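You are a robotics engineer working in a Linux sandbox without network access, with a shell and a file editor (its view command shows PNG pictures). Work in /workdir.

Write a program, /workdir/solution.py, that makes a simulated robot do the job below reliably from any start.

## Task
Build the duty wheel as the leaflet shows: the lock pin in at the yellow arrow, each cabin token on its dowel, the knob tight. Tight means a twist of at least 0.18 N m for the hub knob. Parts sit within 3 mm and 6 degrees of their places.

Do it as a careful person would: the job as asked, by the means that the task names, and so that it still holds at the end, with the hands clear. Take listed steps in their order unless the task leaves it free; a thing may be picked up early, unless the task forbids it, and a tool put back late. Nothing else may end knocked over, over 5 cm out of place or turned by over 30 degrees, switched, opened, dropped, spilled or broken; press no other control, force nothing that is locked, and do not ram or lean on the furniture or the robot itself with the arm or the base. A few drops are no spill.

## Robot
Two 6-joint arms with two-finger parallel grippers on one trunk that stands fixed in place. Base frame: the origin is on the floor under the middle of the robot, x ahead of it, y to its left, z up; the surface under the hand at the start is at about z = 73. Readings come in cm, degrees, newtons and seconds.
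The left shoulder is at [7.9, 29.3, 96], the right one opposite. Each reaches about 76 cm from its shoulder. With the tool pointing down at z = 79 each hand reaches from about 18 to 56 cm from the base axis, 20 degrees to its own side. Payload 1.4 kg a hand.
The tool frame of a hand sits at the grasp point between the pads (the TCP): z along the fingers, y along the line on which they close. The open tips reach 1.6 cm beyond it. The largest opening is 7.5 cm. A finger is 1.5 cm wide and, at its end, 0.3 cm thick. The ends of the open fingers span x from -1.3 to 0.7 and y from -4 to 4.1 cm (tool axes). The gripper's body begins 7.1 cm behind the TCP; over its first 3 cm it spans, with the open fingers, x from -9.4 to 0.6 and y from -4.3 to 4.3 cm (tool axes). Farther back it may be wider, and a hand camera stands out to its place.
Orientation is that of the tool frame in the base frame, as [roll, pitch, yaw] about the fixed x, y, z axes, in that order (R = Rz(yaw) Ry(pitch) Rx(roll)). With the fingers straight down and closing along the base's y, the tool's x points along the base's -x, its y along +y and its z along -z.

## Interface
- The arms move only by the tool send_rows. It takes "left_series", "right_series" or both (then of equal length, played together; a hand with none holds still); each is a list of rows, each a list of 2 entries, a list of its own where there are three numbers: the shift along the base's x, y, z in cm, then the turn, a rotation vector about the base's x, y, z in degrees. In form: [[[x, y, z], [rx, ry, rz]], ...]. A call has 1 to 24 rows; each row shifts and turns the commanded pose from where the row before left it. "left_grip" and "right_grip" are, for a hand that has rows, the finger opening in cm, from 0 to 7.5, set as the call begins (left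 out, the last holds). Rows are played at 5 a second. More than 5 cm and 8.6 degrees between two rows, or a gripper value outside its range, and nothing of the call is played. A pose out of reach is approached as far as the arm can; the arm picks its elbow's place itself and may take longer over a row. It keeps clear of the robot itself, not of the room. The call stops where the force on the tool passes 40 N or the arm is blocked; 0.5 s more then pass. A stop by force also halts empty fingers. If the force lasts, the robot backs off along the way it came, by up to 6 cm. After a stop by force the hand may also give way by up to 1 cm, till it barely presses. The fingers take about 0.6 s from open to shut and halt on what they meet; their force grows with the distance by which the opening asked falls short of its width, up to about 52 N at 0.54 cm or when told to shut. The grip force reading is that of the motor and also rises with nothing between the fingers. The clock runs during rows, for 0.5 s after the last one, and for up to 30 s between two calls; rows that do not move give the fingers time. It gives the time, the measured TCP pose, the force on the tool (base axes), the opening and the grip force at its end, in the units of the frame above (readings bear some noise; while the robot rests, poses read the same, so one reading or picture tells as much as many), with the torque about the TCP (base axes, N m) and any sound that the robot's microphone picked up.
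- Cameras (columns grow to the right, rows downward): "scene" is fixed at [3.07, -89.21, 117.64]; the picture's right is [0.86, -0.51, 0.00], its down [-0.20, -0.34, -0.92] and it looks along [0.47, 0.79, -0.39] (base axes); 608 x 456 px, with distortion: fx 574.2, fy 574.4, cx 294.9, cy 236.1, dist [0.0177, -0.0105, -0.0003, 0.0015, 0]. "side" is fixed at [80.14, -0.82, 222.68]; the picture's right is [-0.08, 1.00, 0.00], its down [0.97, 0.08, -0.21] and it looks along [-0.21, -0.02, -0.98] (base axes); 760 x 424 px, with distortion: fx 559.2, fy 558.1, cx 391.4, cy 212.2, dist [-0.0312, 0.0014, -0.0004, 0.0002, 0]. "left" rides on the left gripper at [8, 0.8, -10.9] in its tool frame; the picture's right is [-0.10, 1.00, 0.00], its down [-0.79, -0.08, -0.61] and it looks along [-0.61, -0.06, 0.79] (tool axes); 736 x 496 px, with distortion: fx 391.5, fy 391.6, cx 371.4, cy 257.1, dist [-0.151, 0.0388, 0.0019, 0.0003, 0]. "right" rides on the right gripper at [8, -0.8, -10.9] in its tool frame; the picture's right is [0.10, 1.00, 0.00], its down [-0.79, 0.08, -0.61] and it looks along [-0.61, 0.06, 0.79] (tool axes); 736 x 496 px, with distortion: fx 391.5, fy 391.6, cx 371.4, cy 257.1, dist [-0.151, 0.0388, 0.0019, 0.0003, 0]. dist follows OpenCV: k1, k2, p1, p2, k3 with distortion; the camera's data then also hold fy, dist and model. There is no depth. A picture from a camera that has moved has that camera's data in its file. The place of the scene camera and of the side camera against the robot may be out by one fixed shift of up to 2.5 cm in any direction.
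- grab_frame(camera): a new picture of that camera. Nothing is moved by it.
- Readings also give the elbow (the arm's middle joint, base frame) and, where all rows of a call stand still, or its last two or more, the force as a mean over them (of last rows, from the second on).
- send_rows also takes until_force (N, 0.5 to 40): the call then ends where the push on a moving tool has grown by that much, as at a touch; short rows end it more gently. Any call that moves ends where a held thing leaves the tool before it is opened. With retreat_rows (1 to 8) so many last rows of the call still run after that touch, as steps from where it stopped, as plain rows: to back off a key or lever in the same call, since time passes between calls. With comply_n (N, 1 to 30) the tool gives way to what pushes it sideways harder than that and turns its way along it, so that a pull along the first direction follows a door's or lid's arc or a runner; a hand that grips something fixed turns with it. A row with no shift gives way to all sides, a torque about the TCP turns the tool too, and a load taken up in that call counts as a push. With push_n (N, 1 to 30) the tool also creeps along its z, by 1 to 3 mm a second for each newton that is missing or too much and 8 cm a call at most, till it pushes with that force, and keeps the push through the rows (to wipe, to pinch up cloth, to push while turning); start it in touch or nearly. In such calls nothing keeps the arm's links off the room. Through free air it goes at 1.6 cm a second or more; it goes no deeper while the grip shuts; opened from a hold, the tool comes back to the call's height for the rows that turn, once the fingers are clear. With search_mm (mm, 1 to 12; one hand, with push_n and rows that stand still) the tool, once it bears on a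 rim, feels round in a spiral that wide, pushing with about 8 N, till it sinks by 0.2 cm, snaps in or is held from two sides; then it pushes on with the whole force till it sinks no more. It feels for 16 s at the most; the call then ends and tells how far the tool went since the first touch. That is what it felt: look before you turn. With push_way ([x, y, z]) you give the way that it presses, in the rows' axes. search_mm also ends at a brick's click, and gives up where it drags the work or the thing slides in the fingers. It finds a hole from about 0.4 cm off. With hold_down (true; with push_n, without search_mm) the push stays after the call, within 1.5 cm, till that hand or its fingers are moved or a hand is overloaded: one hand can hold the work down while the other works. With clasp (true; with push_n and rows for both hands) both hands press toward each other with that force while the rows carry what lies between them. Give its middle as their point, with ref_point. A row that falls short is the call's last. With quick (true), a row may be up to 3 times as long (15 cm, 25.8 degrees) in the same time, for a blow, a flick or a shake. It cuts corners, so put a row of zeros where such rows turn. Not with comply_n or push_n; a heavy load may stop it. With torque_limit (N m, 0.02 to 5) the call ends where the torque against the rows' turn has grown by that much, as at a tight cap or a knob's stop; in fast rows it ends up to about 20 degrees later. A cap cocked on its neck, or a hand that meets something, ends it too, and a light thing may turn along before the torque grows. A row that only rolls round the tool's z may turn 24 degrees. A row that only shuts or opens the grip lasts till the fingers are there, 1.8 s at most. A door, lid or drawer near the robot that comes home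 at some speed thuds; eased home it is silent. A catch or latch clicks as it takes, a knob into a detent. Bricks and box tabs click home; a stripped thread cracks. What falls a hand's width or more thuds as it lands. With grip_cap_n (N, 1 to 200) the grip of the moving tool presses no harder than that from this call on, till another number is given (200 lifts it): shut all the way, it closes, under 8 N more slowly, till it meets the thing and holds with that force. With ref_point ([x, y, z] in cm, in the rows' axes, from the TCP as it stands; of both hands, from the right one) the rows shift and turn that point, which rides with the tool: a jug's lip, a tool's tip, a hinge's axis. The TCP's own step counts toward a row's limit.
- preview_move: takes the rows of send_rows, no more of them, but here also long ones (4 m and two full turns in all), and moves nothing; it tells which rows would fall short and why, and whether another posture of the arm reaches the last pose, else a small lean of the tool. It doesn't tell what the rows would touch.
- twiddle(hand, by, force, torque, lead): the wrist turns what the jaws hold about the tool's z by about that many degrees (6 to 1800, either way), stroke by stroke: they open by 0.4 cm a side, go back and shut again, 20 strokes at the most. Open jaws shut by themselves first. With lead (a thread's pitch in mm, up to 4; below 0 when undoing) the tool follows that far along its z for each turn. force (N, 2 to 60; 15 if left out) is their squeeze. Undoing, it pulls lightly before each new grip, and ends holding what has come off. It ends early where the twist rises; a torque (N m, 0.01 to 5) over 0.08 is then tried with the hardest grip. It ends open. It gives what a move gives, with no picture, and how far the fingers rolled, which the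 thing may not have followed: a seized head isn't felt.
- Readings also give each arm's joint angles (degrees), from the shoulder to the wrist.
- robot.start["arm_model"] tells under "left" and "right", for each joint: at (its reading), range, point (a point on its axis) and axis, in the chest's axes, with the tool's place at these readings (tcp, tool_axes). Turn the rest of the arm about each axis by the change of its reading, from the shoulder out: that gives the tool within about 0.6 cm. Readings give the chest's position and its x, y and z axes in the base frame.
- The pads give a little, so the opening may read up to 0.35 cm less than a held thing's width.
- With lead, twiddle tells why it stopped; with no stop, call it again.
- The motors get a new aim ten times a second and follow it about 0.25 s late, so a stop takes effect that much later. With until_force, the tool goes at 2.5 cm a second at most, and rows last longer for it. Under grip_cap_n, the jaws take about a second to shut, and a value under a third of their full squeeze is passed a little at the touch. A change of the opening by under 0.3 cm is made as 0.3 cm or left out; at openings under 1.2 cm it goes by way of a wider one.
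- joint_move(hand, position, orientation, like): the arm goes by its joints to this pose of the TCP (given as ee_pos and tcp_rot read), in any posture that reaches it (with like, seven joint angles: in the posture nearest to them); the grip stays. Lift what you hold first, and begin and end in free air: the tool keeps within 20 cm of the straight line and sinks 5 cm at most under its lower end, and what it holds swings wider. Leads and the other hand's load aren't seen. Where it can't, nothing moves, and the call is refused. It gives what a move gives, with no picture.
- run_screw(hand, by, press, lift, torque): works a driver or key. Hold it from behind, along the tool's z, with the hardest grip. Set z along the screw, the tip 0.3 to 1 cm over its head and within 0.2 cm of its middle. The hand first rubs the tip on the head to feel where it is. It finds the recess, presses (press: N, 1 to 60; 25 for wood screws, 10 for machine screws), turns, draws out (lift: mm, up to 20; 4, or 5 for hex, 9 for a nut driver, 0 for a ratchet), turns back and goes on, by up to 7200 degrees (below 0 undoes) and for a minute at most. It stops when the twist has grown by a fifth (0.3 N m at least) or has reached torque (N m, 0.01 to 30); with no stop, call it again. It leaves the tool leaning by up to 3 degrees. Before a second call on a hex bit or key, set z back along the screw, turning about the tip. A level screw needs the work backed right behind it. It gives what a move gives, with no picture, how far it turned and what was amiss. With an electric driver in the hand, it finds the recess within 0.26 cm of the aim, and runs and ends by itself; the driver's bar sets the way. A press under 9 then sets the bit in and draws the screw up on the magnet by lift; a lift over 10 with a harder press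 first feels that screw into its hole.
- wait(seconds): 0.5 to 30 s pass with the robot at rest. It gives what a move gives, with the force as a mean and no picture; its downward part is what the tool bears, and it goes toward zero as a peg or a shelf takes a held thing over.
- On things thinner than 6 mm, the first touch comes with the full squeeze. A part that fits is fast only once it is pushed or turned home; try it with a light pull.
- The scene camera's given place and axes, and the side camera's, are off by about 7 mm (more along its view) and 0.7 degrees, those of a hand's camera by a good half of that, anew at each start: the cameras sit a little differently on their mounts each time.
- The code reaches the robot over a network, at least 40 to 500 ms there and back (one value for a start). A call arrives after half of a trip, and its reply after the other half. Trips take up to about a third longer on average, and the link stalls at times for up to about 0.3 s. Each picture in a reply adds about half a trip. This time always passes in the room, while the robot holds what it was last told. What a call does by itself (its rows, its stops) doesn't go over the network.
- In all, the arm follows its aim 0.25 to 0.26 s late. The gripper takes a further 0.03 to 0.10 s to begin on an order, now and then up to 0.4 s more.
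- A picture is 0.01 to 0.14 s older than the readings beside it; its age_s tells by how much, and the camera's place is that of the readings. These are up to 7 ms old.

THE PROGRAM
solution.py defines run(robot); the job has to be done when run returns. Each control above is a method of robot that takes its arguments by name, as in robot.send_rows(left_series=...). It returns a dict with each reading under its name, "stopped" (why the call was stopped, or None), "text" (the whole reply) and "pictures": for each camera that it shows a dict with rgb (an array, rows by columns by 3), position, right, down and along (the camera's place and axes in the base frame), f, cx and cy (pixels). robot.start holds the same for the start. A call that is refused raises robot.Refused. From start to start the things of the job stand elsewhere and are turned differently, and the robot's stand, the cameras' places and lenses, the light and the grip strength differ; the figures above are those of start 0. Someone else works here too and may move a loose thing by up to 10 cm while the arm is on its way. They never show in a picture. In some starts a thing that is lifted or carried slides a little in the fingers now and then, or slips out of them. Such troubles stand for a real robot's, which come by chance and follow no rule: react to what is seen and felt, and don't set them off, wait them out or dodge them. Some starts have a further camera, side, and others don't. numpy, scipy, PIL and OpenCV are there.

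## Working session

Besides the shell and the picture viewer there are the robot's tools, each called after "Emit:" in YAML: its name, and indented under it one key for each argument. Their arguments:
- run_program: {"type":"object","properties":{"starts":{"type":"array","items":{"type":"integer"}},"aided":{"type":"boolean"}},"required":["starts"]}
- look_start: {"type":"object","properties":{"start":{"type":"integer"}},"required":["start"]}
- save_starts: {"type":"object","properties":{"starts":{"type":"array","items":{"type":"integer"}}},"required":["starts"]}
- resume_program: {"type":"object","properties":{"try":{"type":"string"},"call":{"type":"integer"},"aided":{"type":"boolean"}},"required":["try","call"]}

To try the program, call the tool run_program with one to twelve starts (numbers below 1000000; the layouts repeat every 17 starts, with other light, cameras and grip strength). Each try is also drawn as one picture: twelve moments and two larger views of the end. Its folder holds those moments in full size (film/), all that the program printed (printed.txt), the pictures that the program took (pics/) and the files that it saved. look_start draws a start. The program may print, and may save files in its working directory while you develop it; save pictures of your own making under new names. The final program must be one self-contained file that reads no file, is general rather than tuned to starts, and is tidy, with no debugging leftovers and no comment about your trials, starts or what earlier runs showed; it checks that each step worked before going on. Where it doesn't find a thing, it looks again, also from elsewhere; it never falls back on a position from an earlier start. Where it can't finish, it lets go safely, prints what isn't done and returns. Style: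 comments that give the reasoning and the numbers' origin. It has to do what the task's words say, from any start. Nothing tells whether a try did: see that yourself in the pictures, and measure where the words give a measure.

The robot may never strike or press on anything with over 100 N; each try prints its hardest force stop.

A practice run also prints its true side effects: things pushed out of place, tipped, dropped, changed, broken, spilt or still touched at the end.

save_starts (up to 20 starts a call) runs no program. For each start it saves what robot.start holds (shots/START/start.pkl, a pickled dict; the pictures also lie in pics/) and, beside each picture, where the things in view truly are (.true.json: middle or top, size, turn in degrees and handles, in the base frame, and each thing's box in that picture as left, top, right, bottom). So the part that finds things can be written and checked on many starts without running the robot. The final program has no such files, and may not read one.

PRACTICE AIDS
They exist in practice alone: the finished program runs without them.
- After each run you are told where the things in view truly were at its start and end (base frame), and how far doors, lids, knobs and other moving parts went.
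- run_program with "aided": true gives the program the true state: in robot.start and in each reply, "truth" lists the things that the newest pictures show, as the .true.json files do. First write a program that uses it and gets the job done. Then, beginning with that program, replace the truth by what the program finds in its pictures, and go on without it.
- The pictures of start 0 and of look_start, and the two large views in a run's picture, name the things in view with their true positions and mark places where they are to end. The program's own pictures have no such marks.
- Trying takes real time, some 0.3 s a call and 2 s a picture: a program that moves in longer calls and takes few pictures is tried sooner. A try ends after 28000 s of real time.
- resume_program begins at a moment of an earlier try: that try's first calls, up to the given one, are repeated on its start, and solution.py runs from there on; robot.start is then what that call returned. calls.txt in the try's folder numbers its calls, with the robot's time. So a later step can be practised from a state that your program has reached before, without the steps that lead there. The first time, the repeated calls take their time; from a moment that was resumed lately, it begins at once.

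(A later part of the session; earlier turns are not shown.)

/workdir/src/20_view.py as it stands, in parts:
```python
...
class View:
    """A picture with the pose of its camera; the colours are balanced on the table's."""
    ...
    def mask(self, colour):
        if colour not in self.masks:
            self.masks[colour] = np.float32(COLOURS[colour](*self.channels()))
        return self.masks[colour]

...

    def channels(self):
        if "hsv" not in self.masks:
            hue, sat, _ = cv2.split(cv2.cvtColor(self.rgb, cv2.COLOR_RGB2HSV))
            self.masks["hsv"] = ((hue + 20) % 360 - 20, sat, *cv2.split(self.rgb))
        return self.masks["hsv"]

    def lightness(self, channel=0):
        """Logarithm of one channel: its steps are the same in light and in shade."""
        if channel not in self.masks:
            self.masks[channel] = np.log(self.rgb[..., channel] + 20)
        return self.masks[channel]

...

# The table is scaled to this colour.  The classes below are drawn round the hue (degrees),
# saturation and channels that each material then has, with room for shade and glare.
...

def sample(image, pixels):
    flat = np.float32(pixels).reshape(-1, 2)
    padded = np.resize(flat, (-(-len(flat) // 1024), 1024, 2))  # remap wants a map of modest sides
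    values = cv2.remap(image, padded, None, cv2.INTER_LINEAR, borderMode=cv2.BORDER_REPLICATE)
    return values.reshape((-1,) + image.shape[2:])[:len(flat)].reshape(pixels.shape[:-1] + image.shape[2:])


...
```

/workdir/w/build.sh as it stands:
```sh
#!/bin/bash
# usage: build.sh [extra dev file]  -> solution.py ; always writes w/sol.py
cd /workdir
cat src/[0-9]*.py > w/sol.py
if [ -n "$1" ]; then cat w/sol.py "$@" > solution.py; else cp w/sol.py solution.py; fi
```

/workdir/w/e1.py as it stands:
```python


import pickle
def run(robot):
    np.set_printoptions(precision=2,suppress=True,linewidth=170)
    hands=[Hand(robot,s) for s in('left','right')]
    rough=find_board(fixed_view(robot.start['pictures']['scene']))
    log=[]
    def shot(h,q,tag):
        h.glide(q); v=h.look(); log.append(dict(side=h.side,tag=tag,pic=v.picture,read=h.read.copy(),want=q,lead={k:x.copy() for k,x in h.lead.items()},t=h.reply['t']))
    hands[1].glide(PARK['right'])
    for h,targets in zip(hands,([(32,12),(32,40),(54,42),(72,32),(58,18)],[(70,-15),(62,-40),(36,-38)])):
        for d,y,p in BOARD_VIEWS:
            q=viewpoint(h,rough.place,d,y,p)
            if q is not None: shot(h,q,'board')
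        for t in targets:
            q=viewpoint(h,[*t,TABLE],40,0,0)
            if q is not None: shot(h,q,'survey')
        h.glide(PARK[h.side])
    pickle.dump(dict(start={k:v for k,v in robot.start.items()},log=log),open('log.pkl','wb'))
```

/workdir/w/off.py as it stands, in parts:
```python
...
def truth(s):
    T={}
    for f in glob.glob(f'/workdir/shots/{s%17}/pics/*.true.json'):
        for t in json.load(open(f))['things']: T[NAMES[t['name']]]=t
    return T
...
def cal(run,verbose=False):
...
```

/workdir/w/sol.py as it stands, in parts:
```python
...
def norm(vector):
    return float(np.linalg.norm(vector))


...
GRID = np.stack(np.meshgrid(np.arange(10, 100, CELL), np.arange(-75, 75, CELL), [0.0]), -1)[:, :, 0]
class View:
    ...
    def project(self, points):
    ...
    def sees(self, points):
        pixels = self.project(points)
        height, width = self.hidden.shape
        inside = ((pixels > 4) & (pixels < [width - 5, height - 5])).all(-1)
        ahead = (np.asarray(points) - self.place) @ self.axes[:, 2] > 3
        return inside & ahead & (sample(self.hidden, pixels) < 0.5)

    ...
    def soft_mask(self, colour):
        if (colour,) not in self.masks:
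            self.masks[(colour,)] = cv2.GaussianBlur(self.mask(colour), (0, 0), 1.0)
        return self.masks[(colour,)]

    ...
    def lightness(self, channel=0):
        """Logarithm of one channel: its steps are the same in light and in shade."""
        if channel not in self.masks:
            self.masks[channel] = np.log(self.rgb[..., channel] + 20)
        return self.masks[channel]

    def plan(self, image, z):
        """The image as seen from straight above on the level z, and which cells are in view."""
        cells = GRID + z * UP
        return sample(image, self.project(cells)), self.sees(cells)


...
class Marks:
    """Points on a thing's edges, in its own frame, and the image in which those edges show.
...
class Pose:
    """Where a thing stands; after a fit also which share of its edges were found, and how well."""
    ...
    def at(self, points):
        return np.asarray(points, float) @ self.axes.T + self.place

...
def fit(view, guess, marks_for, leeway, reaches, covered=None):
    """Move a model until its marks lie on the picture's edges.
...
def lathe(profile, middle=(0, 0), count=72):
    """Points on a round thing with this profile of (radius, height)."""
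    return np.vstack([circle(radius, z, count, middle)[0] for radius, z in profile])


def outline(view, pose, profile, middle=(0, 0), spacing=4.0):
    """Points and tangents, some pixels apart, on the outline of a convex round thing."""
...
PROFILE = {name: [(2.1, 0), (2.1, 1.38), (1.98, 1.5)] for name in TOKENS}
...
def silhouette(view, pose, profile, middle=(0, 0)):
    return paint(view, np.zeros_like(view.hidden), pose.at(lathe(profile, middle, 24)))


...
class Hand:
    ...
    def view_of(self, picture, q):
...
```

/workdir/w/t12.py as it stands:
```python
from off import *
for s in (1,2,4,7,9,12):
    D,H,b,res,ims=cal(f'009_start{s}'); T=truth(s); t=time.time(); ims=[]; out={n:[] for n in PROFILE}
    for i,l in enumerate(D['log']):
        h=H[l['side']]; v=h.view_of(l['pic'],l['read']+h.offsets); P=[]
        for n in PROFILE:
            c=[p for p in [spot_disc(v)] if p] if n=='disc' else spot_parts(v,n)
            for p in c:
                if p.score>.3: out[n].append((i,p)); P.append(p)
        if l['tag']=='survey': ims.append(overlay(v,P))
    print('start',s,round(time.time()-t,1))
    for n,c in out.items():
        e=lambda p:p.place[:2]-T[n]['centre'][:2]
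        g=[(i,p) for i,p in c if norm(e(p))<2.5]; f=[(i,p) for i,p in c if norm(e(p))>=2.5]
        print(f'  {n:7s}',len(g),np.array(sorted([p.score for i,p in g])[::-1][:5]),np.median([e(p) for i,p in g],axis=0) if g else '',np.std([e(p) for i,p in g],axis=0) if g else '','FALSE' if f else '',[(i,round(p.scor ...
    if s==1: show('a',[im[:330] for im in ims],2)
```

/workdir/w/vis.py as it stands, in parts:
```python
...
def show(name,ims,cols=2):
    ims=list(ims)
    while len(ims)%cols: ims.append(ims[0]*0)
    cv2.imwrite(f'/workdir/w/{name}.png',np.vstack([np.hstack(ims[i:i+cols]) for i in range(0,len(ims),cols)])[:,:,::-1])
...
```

View /workdir/w/a.png

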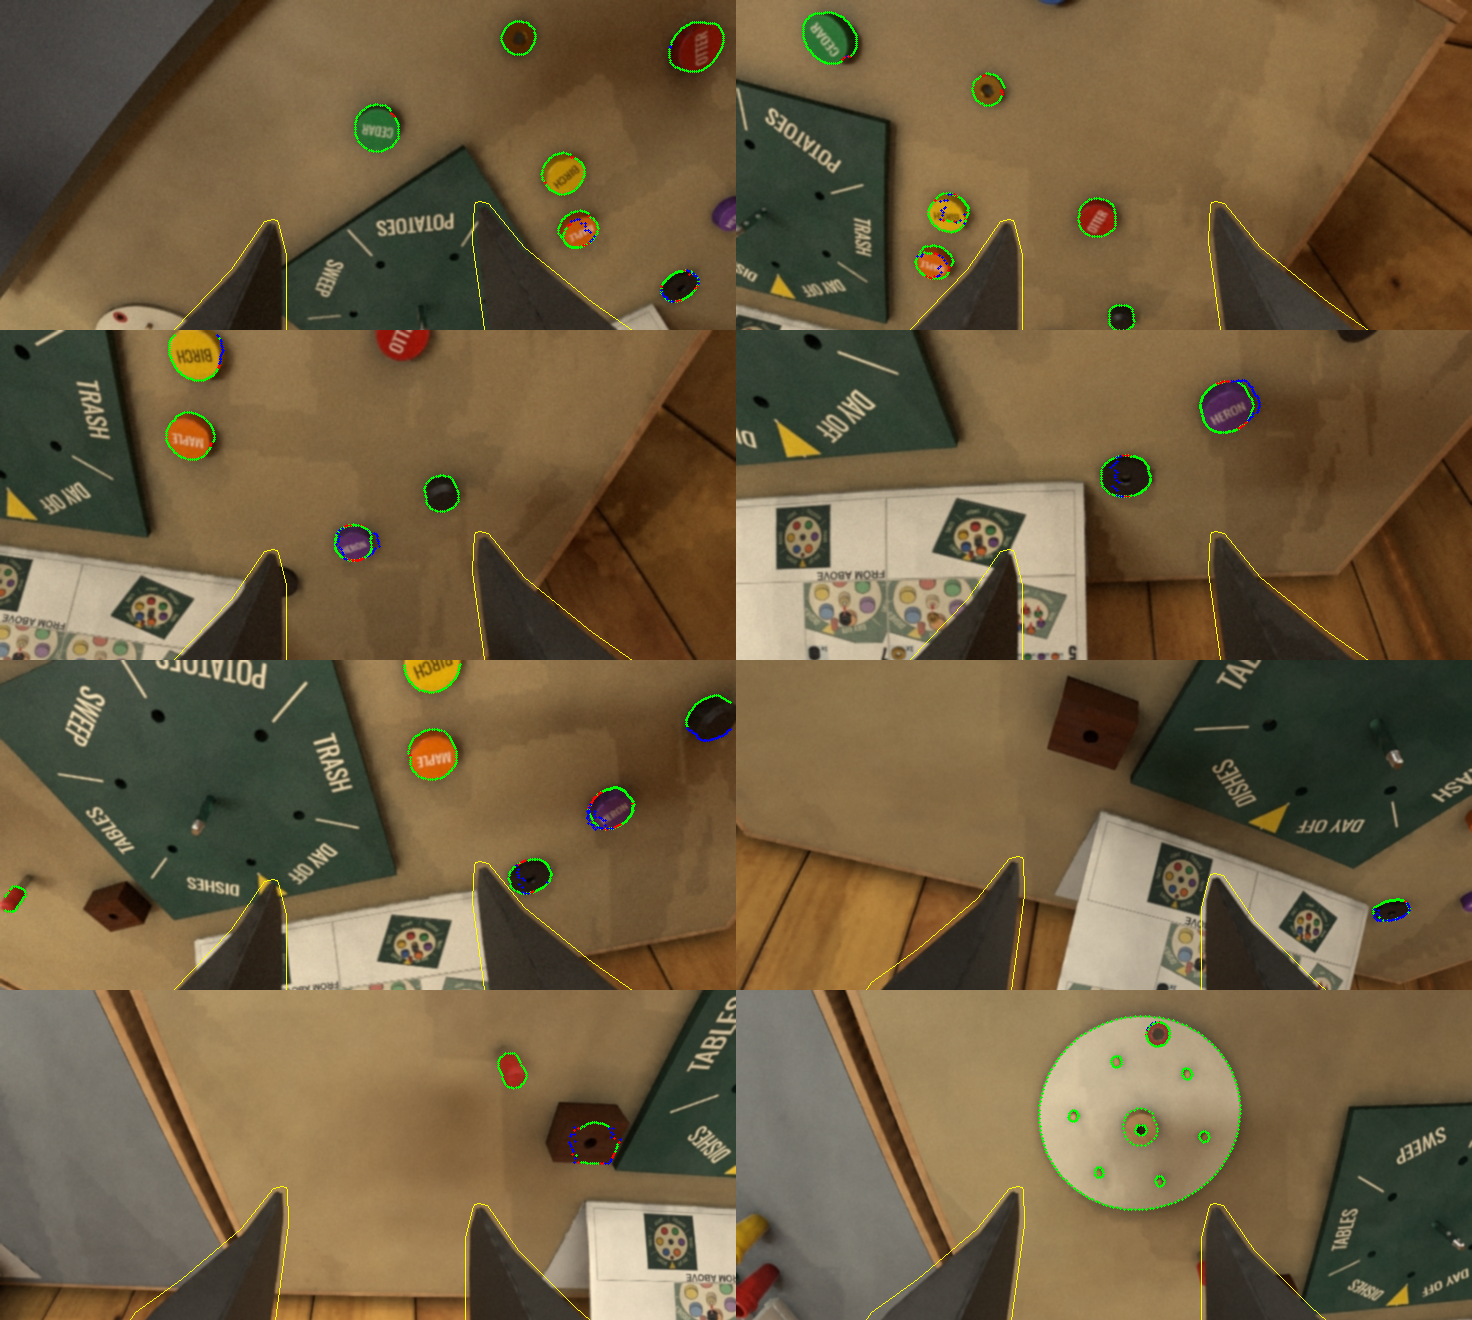

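```bash
cd /workdir/w; cat > t13.py <<'E'
from off import *
crops={n:[] for n in list(PROFILE)}; px={n:[] for n in list(PROFILE)+['holder','table','board']}
for s in (1,2,4,7,9,12):
    D,H,b,res,ims=cal(f'009_start{s}'); T=truth(s)
    for i,l in enumerate(D['log']):
        h=H[l['side']]; v=h.view_of(l['pic'],l['read']+h.offsets)
        e=b.place[:2]-T['board']['centre'][:2]
        for n in list(PROFILE)+['holder']:
            P=Pose([*(T[n]['centre'][:2]+e),73]); prof=PROFILE.get(n,[(2.2,0),(2.2,3)])
            if not v.sees(P.at(lathe(prof,count=12))).all(): continue
            if n not in('holder','disc'):
                Q=fit(v,P,lambda p:[Marks(*outline(v,p,prof),-v.lightness(1) if n in('spacer','knob','collar','pin','red','purple','blue') else v.soft_mask(n),.1)],[1,1,.1,.1,.1,1],(8,5,3))
                if Q.share>.7: P=Q
                else: continue
            m=cv2.erode(silhouette(v,P,prof),np.ones((5,5)))>0; px[n].append(v.rgb[m][::3])
            c=v.project(P.place+[0,0,1]).astype(int)
            if n in('spacer','knob') and l['tag']=='survey': crops[n].append(cv2.resize(cv2.getRectSubPix(np.uint8(v.rgb.clip(0,255)),(70,70),(float(c[0]),float(c[1]))),(140,140)))
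        rgb,seen=v.plan(v.rgb,73); far=np.ones(seen.shape,bool)
        for n,t in T.items(): far&=np.linalg.norm(GRID[...,:2]-t['centre'][:2],axis=-1)>{'board':24,'disc':13,'holder':11,'pin':11}.get(n,5.5)
        px['table'].append(rgb[seen&far&(GRID[...,0]>22)&(GRID[...,0]<70)&(abs(GRID[...,1])<50)][::3])
        rgb,seen=v.plan(v.rgb,74.2); px['board'].append(rgb[seen&(np.linalg.norm(GRID[...,:2]-b.place[:2],axis=-1)<10)][::3])
px={n:np.vstack(p) for n,p in px.items()}; pickle.dump(px,open('px.pkl','wb'))
im=np.full((900,1500,3),255,np.uint8)
col=dict(blue=(0,0,255),yellow=(220,220,0),red=(255,0,0),green=(0,200,0),purple=(160,0,200),orange=(255,140,0),spacer=(0,0,0),knob=(90,90,90),collar=(130,90,0),pin=(255,120,150),disc=(0,200,200),holder=(110,40,20),table=(200,180,140),board=(0,90,60))
for n in ['table','disc','board','holder']+list(PROFILE)[:-1]:
    p=px[n][np.random.permutation(len(px[n]))[:2500]]; L=np.log(p+10)
    u,w,y=L[:,0]-L[:,1],L[:,2]-L[:,1],L.mean(1)
    for x0,a,bb in((0,(u+1)*290,(1.0-w)*300),(750,(w+2)*240,(5.7-y)*290)):
        ok=(a>0)&(a<748)&(bb>0)&(bb<898); im[bb[ok].astype(int),x0+a[ok].astype(int)]=col[n]; im[bb[ok].astype(int)+1,x0+a[ok].astype(int)]=col[n]
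for k in np.arange(-1,1.6,.25): cv2.putText(im,f'{k:g}',(int((k+1)*290)-8,890),0,.4,(0,0,0))
for k in np.arange(-1.75,1,.25): cv2.putText(im,f'{k:g}',(0,int((1-k)*300)+4),0,.4,(0,0,0)); cv2.putText(im,f'{k:g}',(750+int((k+2)*240)-8,890),0,.4,(0,0,0))
for k in np.arange(2.75,5.7,.25): cv2.putText(im,f'{k:g}',(750,int((5.7-k)*290)+4),0,.4,(0,0,0))
row=lambda c:np.hstack((c+[c[0]*0]*11)[:11])[:,:1500]
show('a',[np.vstack([im,row(crops['spacer'][::-1]),row(crops['knob'][::-1])])],1)
E
python t13.py
```

```text
(no output)
```

View /workdir/w/a.png

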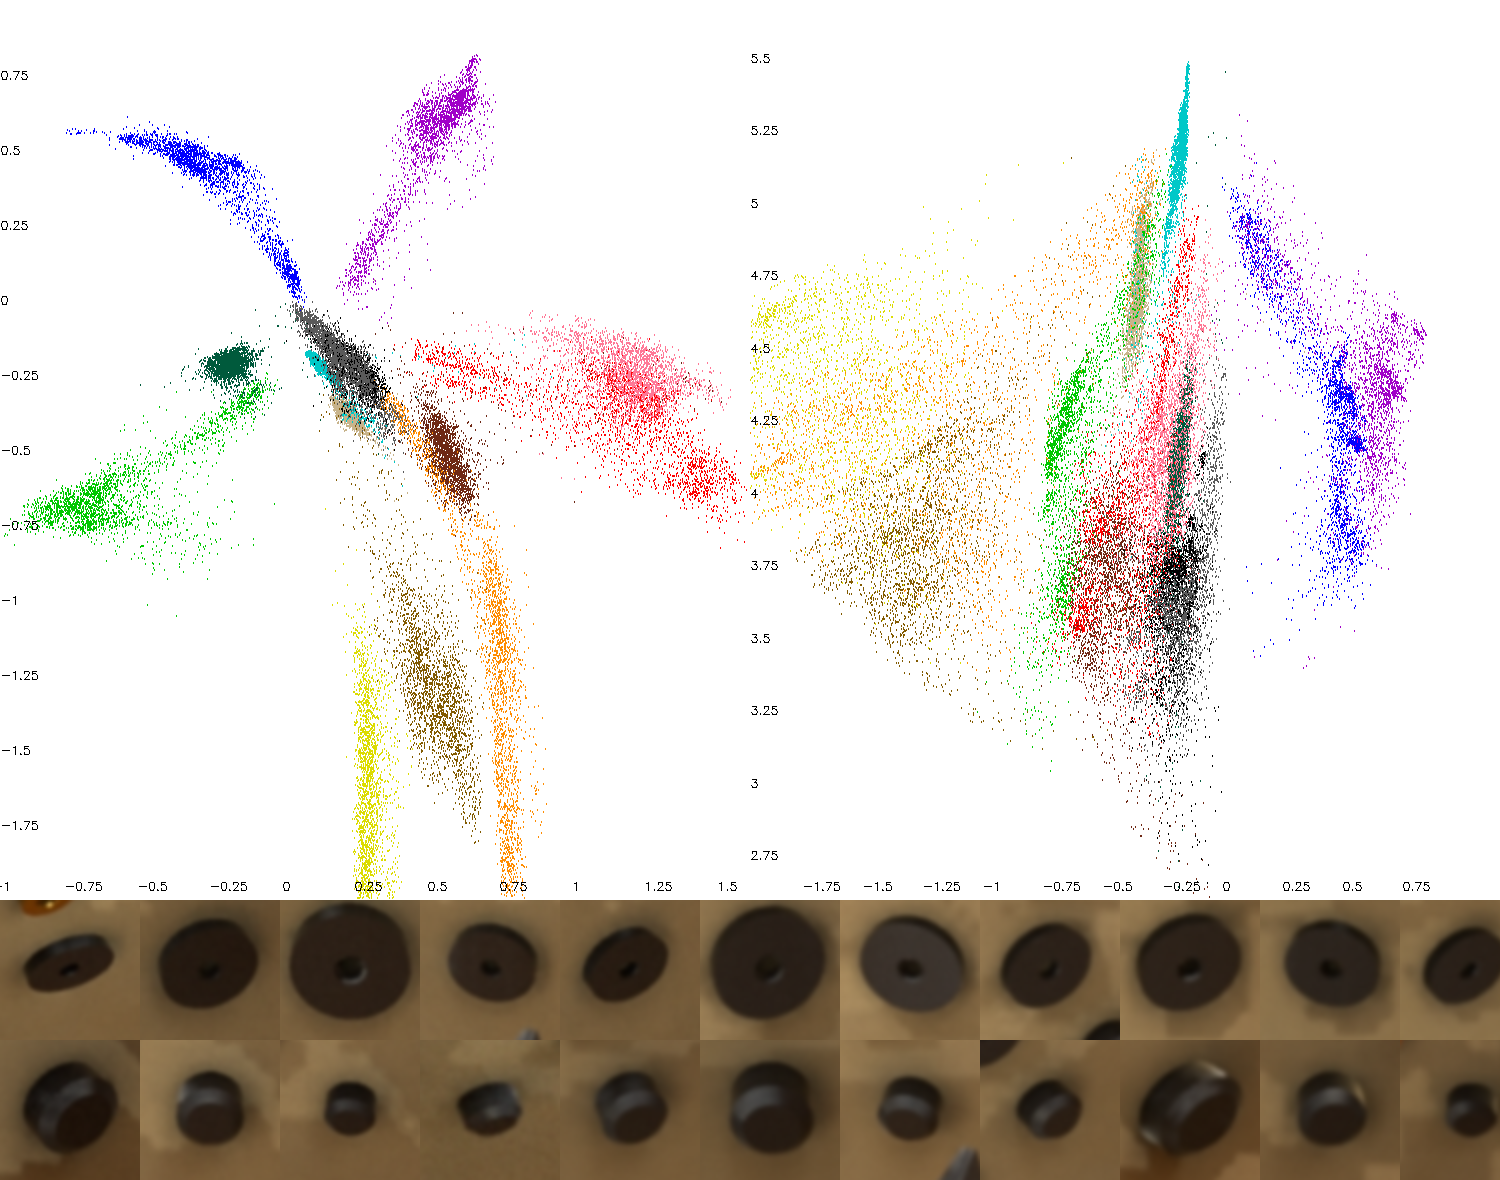

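```bash
cd /workdir; python - <<'E'
s=open('src/20_view.py').read()
a=s.index('    def channels(self):'); b=s.index('    def lightness(')
s=s[:a]+'''    def channels(self):
        """Red over green, blue over green and brightness, as logarithms."""
        if "channels" not in self.masks:
            r, g, b = cv2.split(np.log(self.rgb + 10))
            self.masks["channels"] = (r - g, b - g, (r + g + b) / 3)
        return self.masks["channels"]

'''+s[b:]
a=s.index('# The table is scaled to'); b=s.index('def sample(')
s=s[:a]+'''# The table is scaled to this colour.  The classes are drawn round the clusters that the
# materials then form in View.channels, with room for shade and glare.
TABLE_RGB = np.array([125.0, 100.0, 65.0])
COLOURS = {
    "red": lambda r, b, y: (r > 0.45) & (r + b > 0.27) & (b < 0.05),
    "orange": lambda r, b, y: (b < -0.75) & (r > np.minimum(0.45 - 0.14 * b, 0.66)) & (r < 1) & (y > 3.5),
    "yellow": lambda r, b, y: (b < -0.8) & (r < 0.38) & (r > 0),
    "green": lambda r, b, y: (r < -0.08) & (b < -0.42),
    "blue": lambda r, b, y: (b > 0.15) & (r < 0.1),
    "purple": lambda r, b, y: (b > 0.12) & (r > 0.22),
    "brass": lambda r, b, y: (b < -0.72) & (r > 0.25) & (r < 0.7),
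    "black": lambda r, b, y: (r > -0.04) & (r < 0.42) & (b < 0.1) & (b > -0.55)
                             & (y < 4.12 + 1.5 * np.maximum(b + 0.28, 0)),
    "board": lambda r, b, y: (r < -0.05) & (b > -0.4) & (b < 0) & (y < 4.8),
    "cream": lambda r, b, y: (r > -0.1) & (r < 0.26) & (b > -0.34) & (b < -0.14) & (y > 4.5),
    "paper": lambda r, b, y: (np.abs(r) < 0.2) & (b > -0.22) & (y > 4.75),
    "table": lambda r, b, y: (r > 0.08) & (r < 0.36) & (b < -0.32) & (b > -0.6) & (y > 4.1),
}


'''+s[b:]
open('src/20_view.py','w').write(s)
E
w/build.sh w/e1.py; cd w; python t12.py | cut -c1-170 | grep -E "start|FALSE|  0 |spacer|knob"
cat > t14.py <<'E'
from off import *
ims=[]
for s in (1,2,4,7,9,12):
    D,H,b,res,_=cal(f'009_start{s}'); T=truth(s); n=np.zeros(GRID.shape[:2]); paper=n.copy(); tab=n.copy(); cream=n.copy()
    for i,l in enumerate(D['log']):
        h=H[l['side']]; v=h.view_of(l['pic'],l['read']+h.offsets)
        p,seen=v.plan(v.mask('paper'),73); n+=seen; paper+=p*seen; tab+=v.plan(v.mask('table'),73)[0]*seen
    im=np.dstack([paper/np.maximum(n,1),tab/np.maximum(n,1),n==0])*255
    ims.append(cv2.resize(np.uint8(im),None,fx=1.4,fy=1.4,interpolation=0))
show('a',ims,6)
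E
python t14.py
```

```text
start 1 3.2
  spacer  8 [1. 1. 1. 1. 1.] [-0.26  0.66] [0.24 0.37] FALSE [(10, 0.44, [57.0, 50.0]), (7, 0.36, [55.0, 50.0]), (15, 0.31, [56.0, 50.0])]
  collar  4 [1.   1.   1.   0.93] [-0.7   0.33] [0.19 0.3 ] FALSE [(12, 0.44, [54.0, 25.0]), (16, 0.39, [46.0, 26.0]), (12, 0.32, [46.0, 26.0])]
  knob    4 [1.  1.  1.  0.6] [-0.62  0.49] [0.31 0.26] FALSE [(11, 0.52, [72.0, 32.0]), (16, 0.43, [72.0, 32.0]), (10, 0.43, [72.0, 33.0])]
  pin     5 [1.  1.  1.  1.  0.9] [ 0.17 -0.25] [0.32 0.21] FALSE [(19, 0.56, [28.0, -32.0])]
start 2 3.8
  red     2 [0.97 0.78] [-0.17  0.47] [0.07 0.03] FALSE [(0, 0.46, [64.0, -29.0]), (10, 0.36, [64.0, -28.0]), (3, 0.35, [64.0, -31.0])]
  spacer  12 [1. 1. 1. 1. 1.] [ 0.1  -0.09] [0.34 0.27] FALSE [(12, 0.47, [62.0, 38.0]), (11, 0.45, [62.0, 38.0]), (10, 0.45, [62.0, 38.0])]
  collar  12 [1. 1. 1. 1. 1.] [ 0.03 -0.38] [0.47 0.39] FALSE [(11, 0.48, [50.0, 17.0]), (8, 0.48, [59.0, 58.0]), (8, 0.45, [83.0, 57.0])]
  knob    9 [1.   1.   1.   0.85 0.78] [ 0.22 -0.1 ] [0.3  0.21] FALSE [(7, 0.49, [56.0, 22.0]), (11, 0.48, [57.0, 20.0]), (12, 0.4, [57.0, 20.0])]
  pin     12 [1. 1. 1. 1. 1.] [-0.44 -0.48] [0.32 0.48] FALSE [(18, 0.56, [48.0, -44.0])]
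start 4 3.5
  red     3 [1.   1.   0.96] [0.28 0.  ] [0.39 0.29] FALSE [(19, 0.47, [72.0, -30.0])]
  spacer  10 [1.   1.   1.   0.96 0.95] [ 0.39 -0.46] [0.49 0.29] FALSE [(12, 0.51, [57.0, 21.0]), (11, 0.46, [57.0, 21.0]), (13, 0.42, [57.0, 21.0])]
  collar  4 [1.   1.   1.   0.95] [ 0.21 -0.29] [0.45 0.33] FALSE [(16, 0.6, [41.0, 52.0]), (6, 0.39, [47.0, 9.0]), (7, 0.37, [55.0, 9.0])]
  knob    10 [1.   1.   1.   0.99 0.98] [ 0.48 -0.31] [0.49 0.29] FALSE [(17, 0.44, [62.0, 8.0]), (12, 0.43, [62.0, 9.0]), (7, 0.37, [60.0, 11.0])]
start 7 3.1
  red     5 [1.   1.   0.98 0.97 0.93] [-0.02 -0.47] [0.15 0.39] FALSE [(19, 0.48, [58.0, -19.0]), (5, 0.3, [63.0, -22.0]), (6, 0.3, [59.0, -19.0])]
  spacer  11 [1. 1. 1. 1. 1.] [ 0.01 -0.59] [0.2 0.2] FALSE [(16, 0.51, [56.0, 46.0]), (1, 0.48, [57.0, 45.0]), (12, 0.44, [56.0, 45.0])]
  collar  8 [1. 1. 1. 1. 1.] [-0.3  -0.42] [0.15 0.32] FALSE [(16, 0.4, [47.0, 25.0]), (13, 0.37, [47.0, 25.0]), (11, 0.33, [46.0, 25.0])]
  knob    7 [1.   1.   1.   0.97 0.87] [ 0.15 -0.29] [0.17 0.27] FALSE [(13, 0.55, [61.0, 29.0]), (11, 0.53, [60.0, 29.0]), (6, 0.42, [60.0, 30.0])]
  pin     12 [1. 1. 1. 1. 1.] [-0.72 -0.87] [0.38 0.34] FALSE [(12, 0.33, [38.0, 39.0]), (16, 0.33, [36.0, 37.0])]
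start 9 3.3
  red     0 []    
  spacer  8 [1. 1. 1. 1. 1.] [ 0.22 -0.12] [0.21 0.21] FALSE [(12, 0.57, [66.0, 27.0]), (17, 0.47, [64.0, 26.0]), (16, 0.45, [65.0, 27.0])]
  collar  12 [1. 1. 1. 1. 1.] [ 0.27 -0.35] [0.25 0.31] FALSE [(12, 0.5, [43.0, 31.0]), (12, 0.41, [14.0, 15.0]), (11, 0.41, [44.0, 31.0])]
  knob    9 [1. 1. 1. 1. 1.] [ 0.45 -0.34] [0.23 0.29] FALSE [(11, 0.59, [55.0, 25.0]), (12, 0.46, [56.0, 25.0]), (13, 0.4, [56.0, 25.0])]
  pin     12 [1. 1. 1. 1. 1.] [ 0.26 -0.97] [0.26 0.33] FALSE [(19, 0.58, [26.0, -38.0]), (16, 0.43, [23.0, 30.0])]
start 12 3.2
  red     2 [1. 1.] [0.17 0.5 ] [0.43 0.42] FALSE [(0, 0.33, [65.0, -30.0])]
  spacer  9 [1. 1. 1. 1. 1.] [0.39 0.4 ] [0.3  0.27] FALSE [(7, 0.32, [55.0, 40.0]), (15, 0.32, [56.0, 40.0])]
  collar  12 [1. 1. 1. 1. 1.] [0.35 0.31] [0.57 0.44] FALSE [(15, 0.47, [54.0, 22.0]), (13, 0.42, [50.0, 31.0]), (11, 0.39, [39.0, 64.0])]
  knob    4 [1.   1.   0.91 0.87] [0.12 0.42] [0.48 0.16] FALSE [(14, 0.5, [63.0, 27.0]), (6, 0.41, [62.0, 29.0]), (17, 0.38, [63.0, 26.0])]
```

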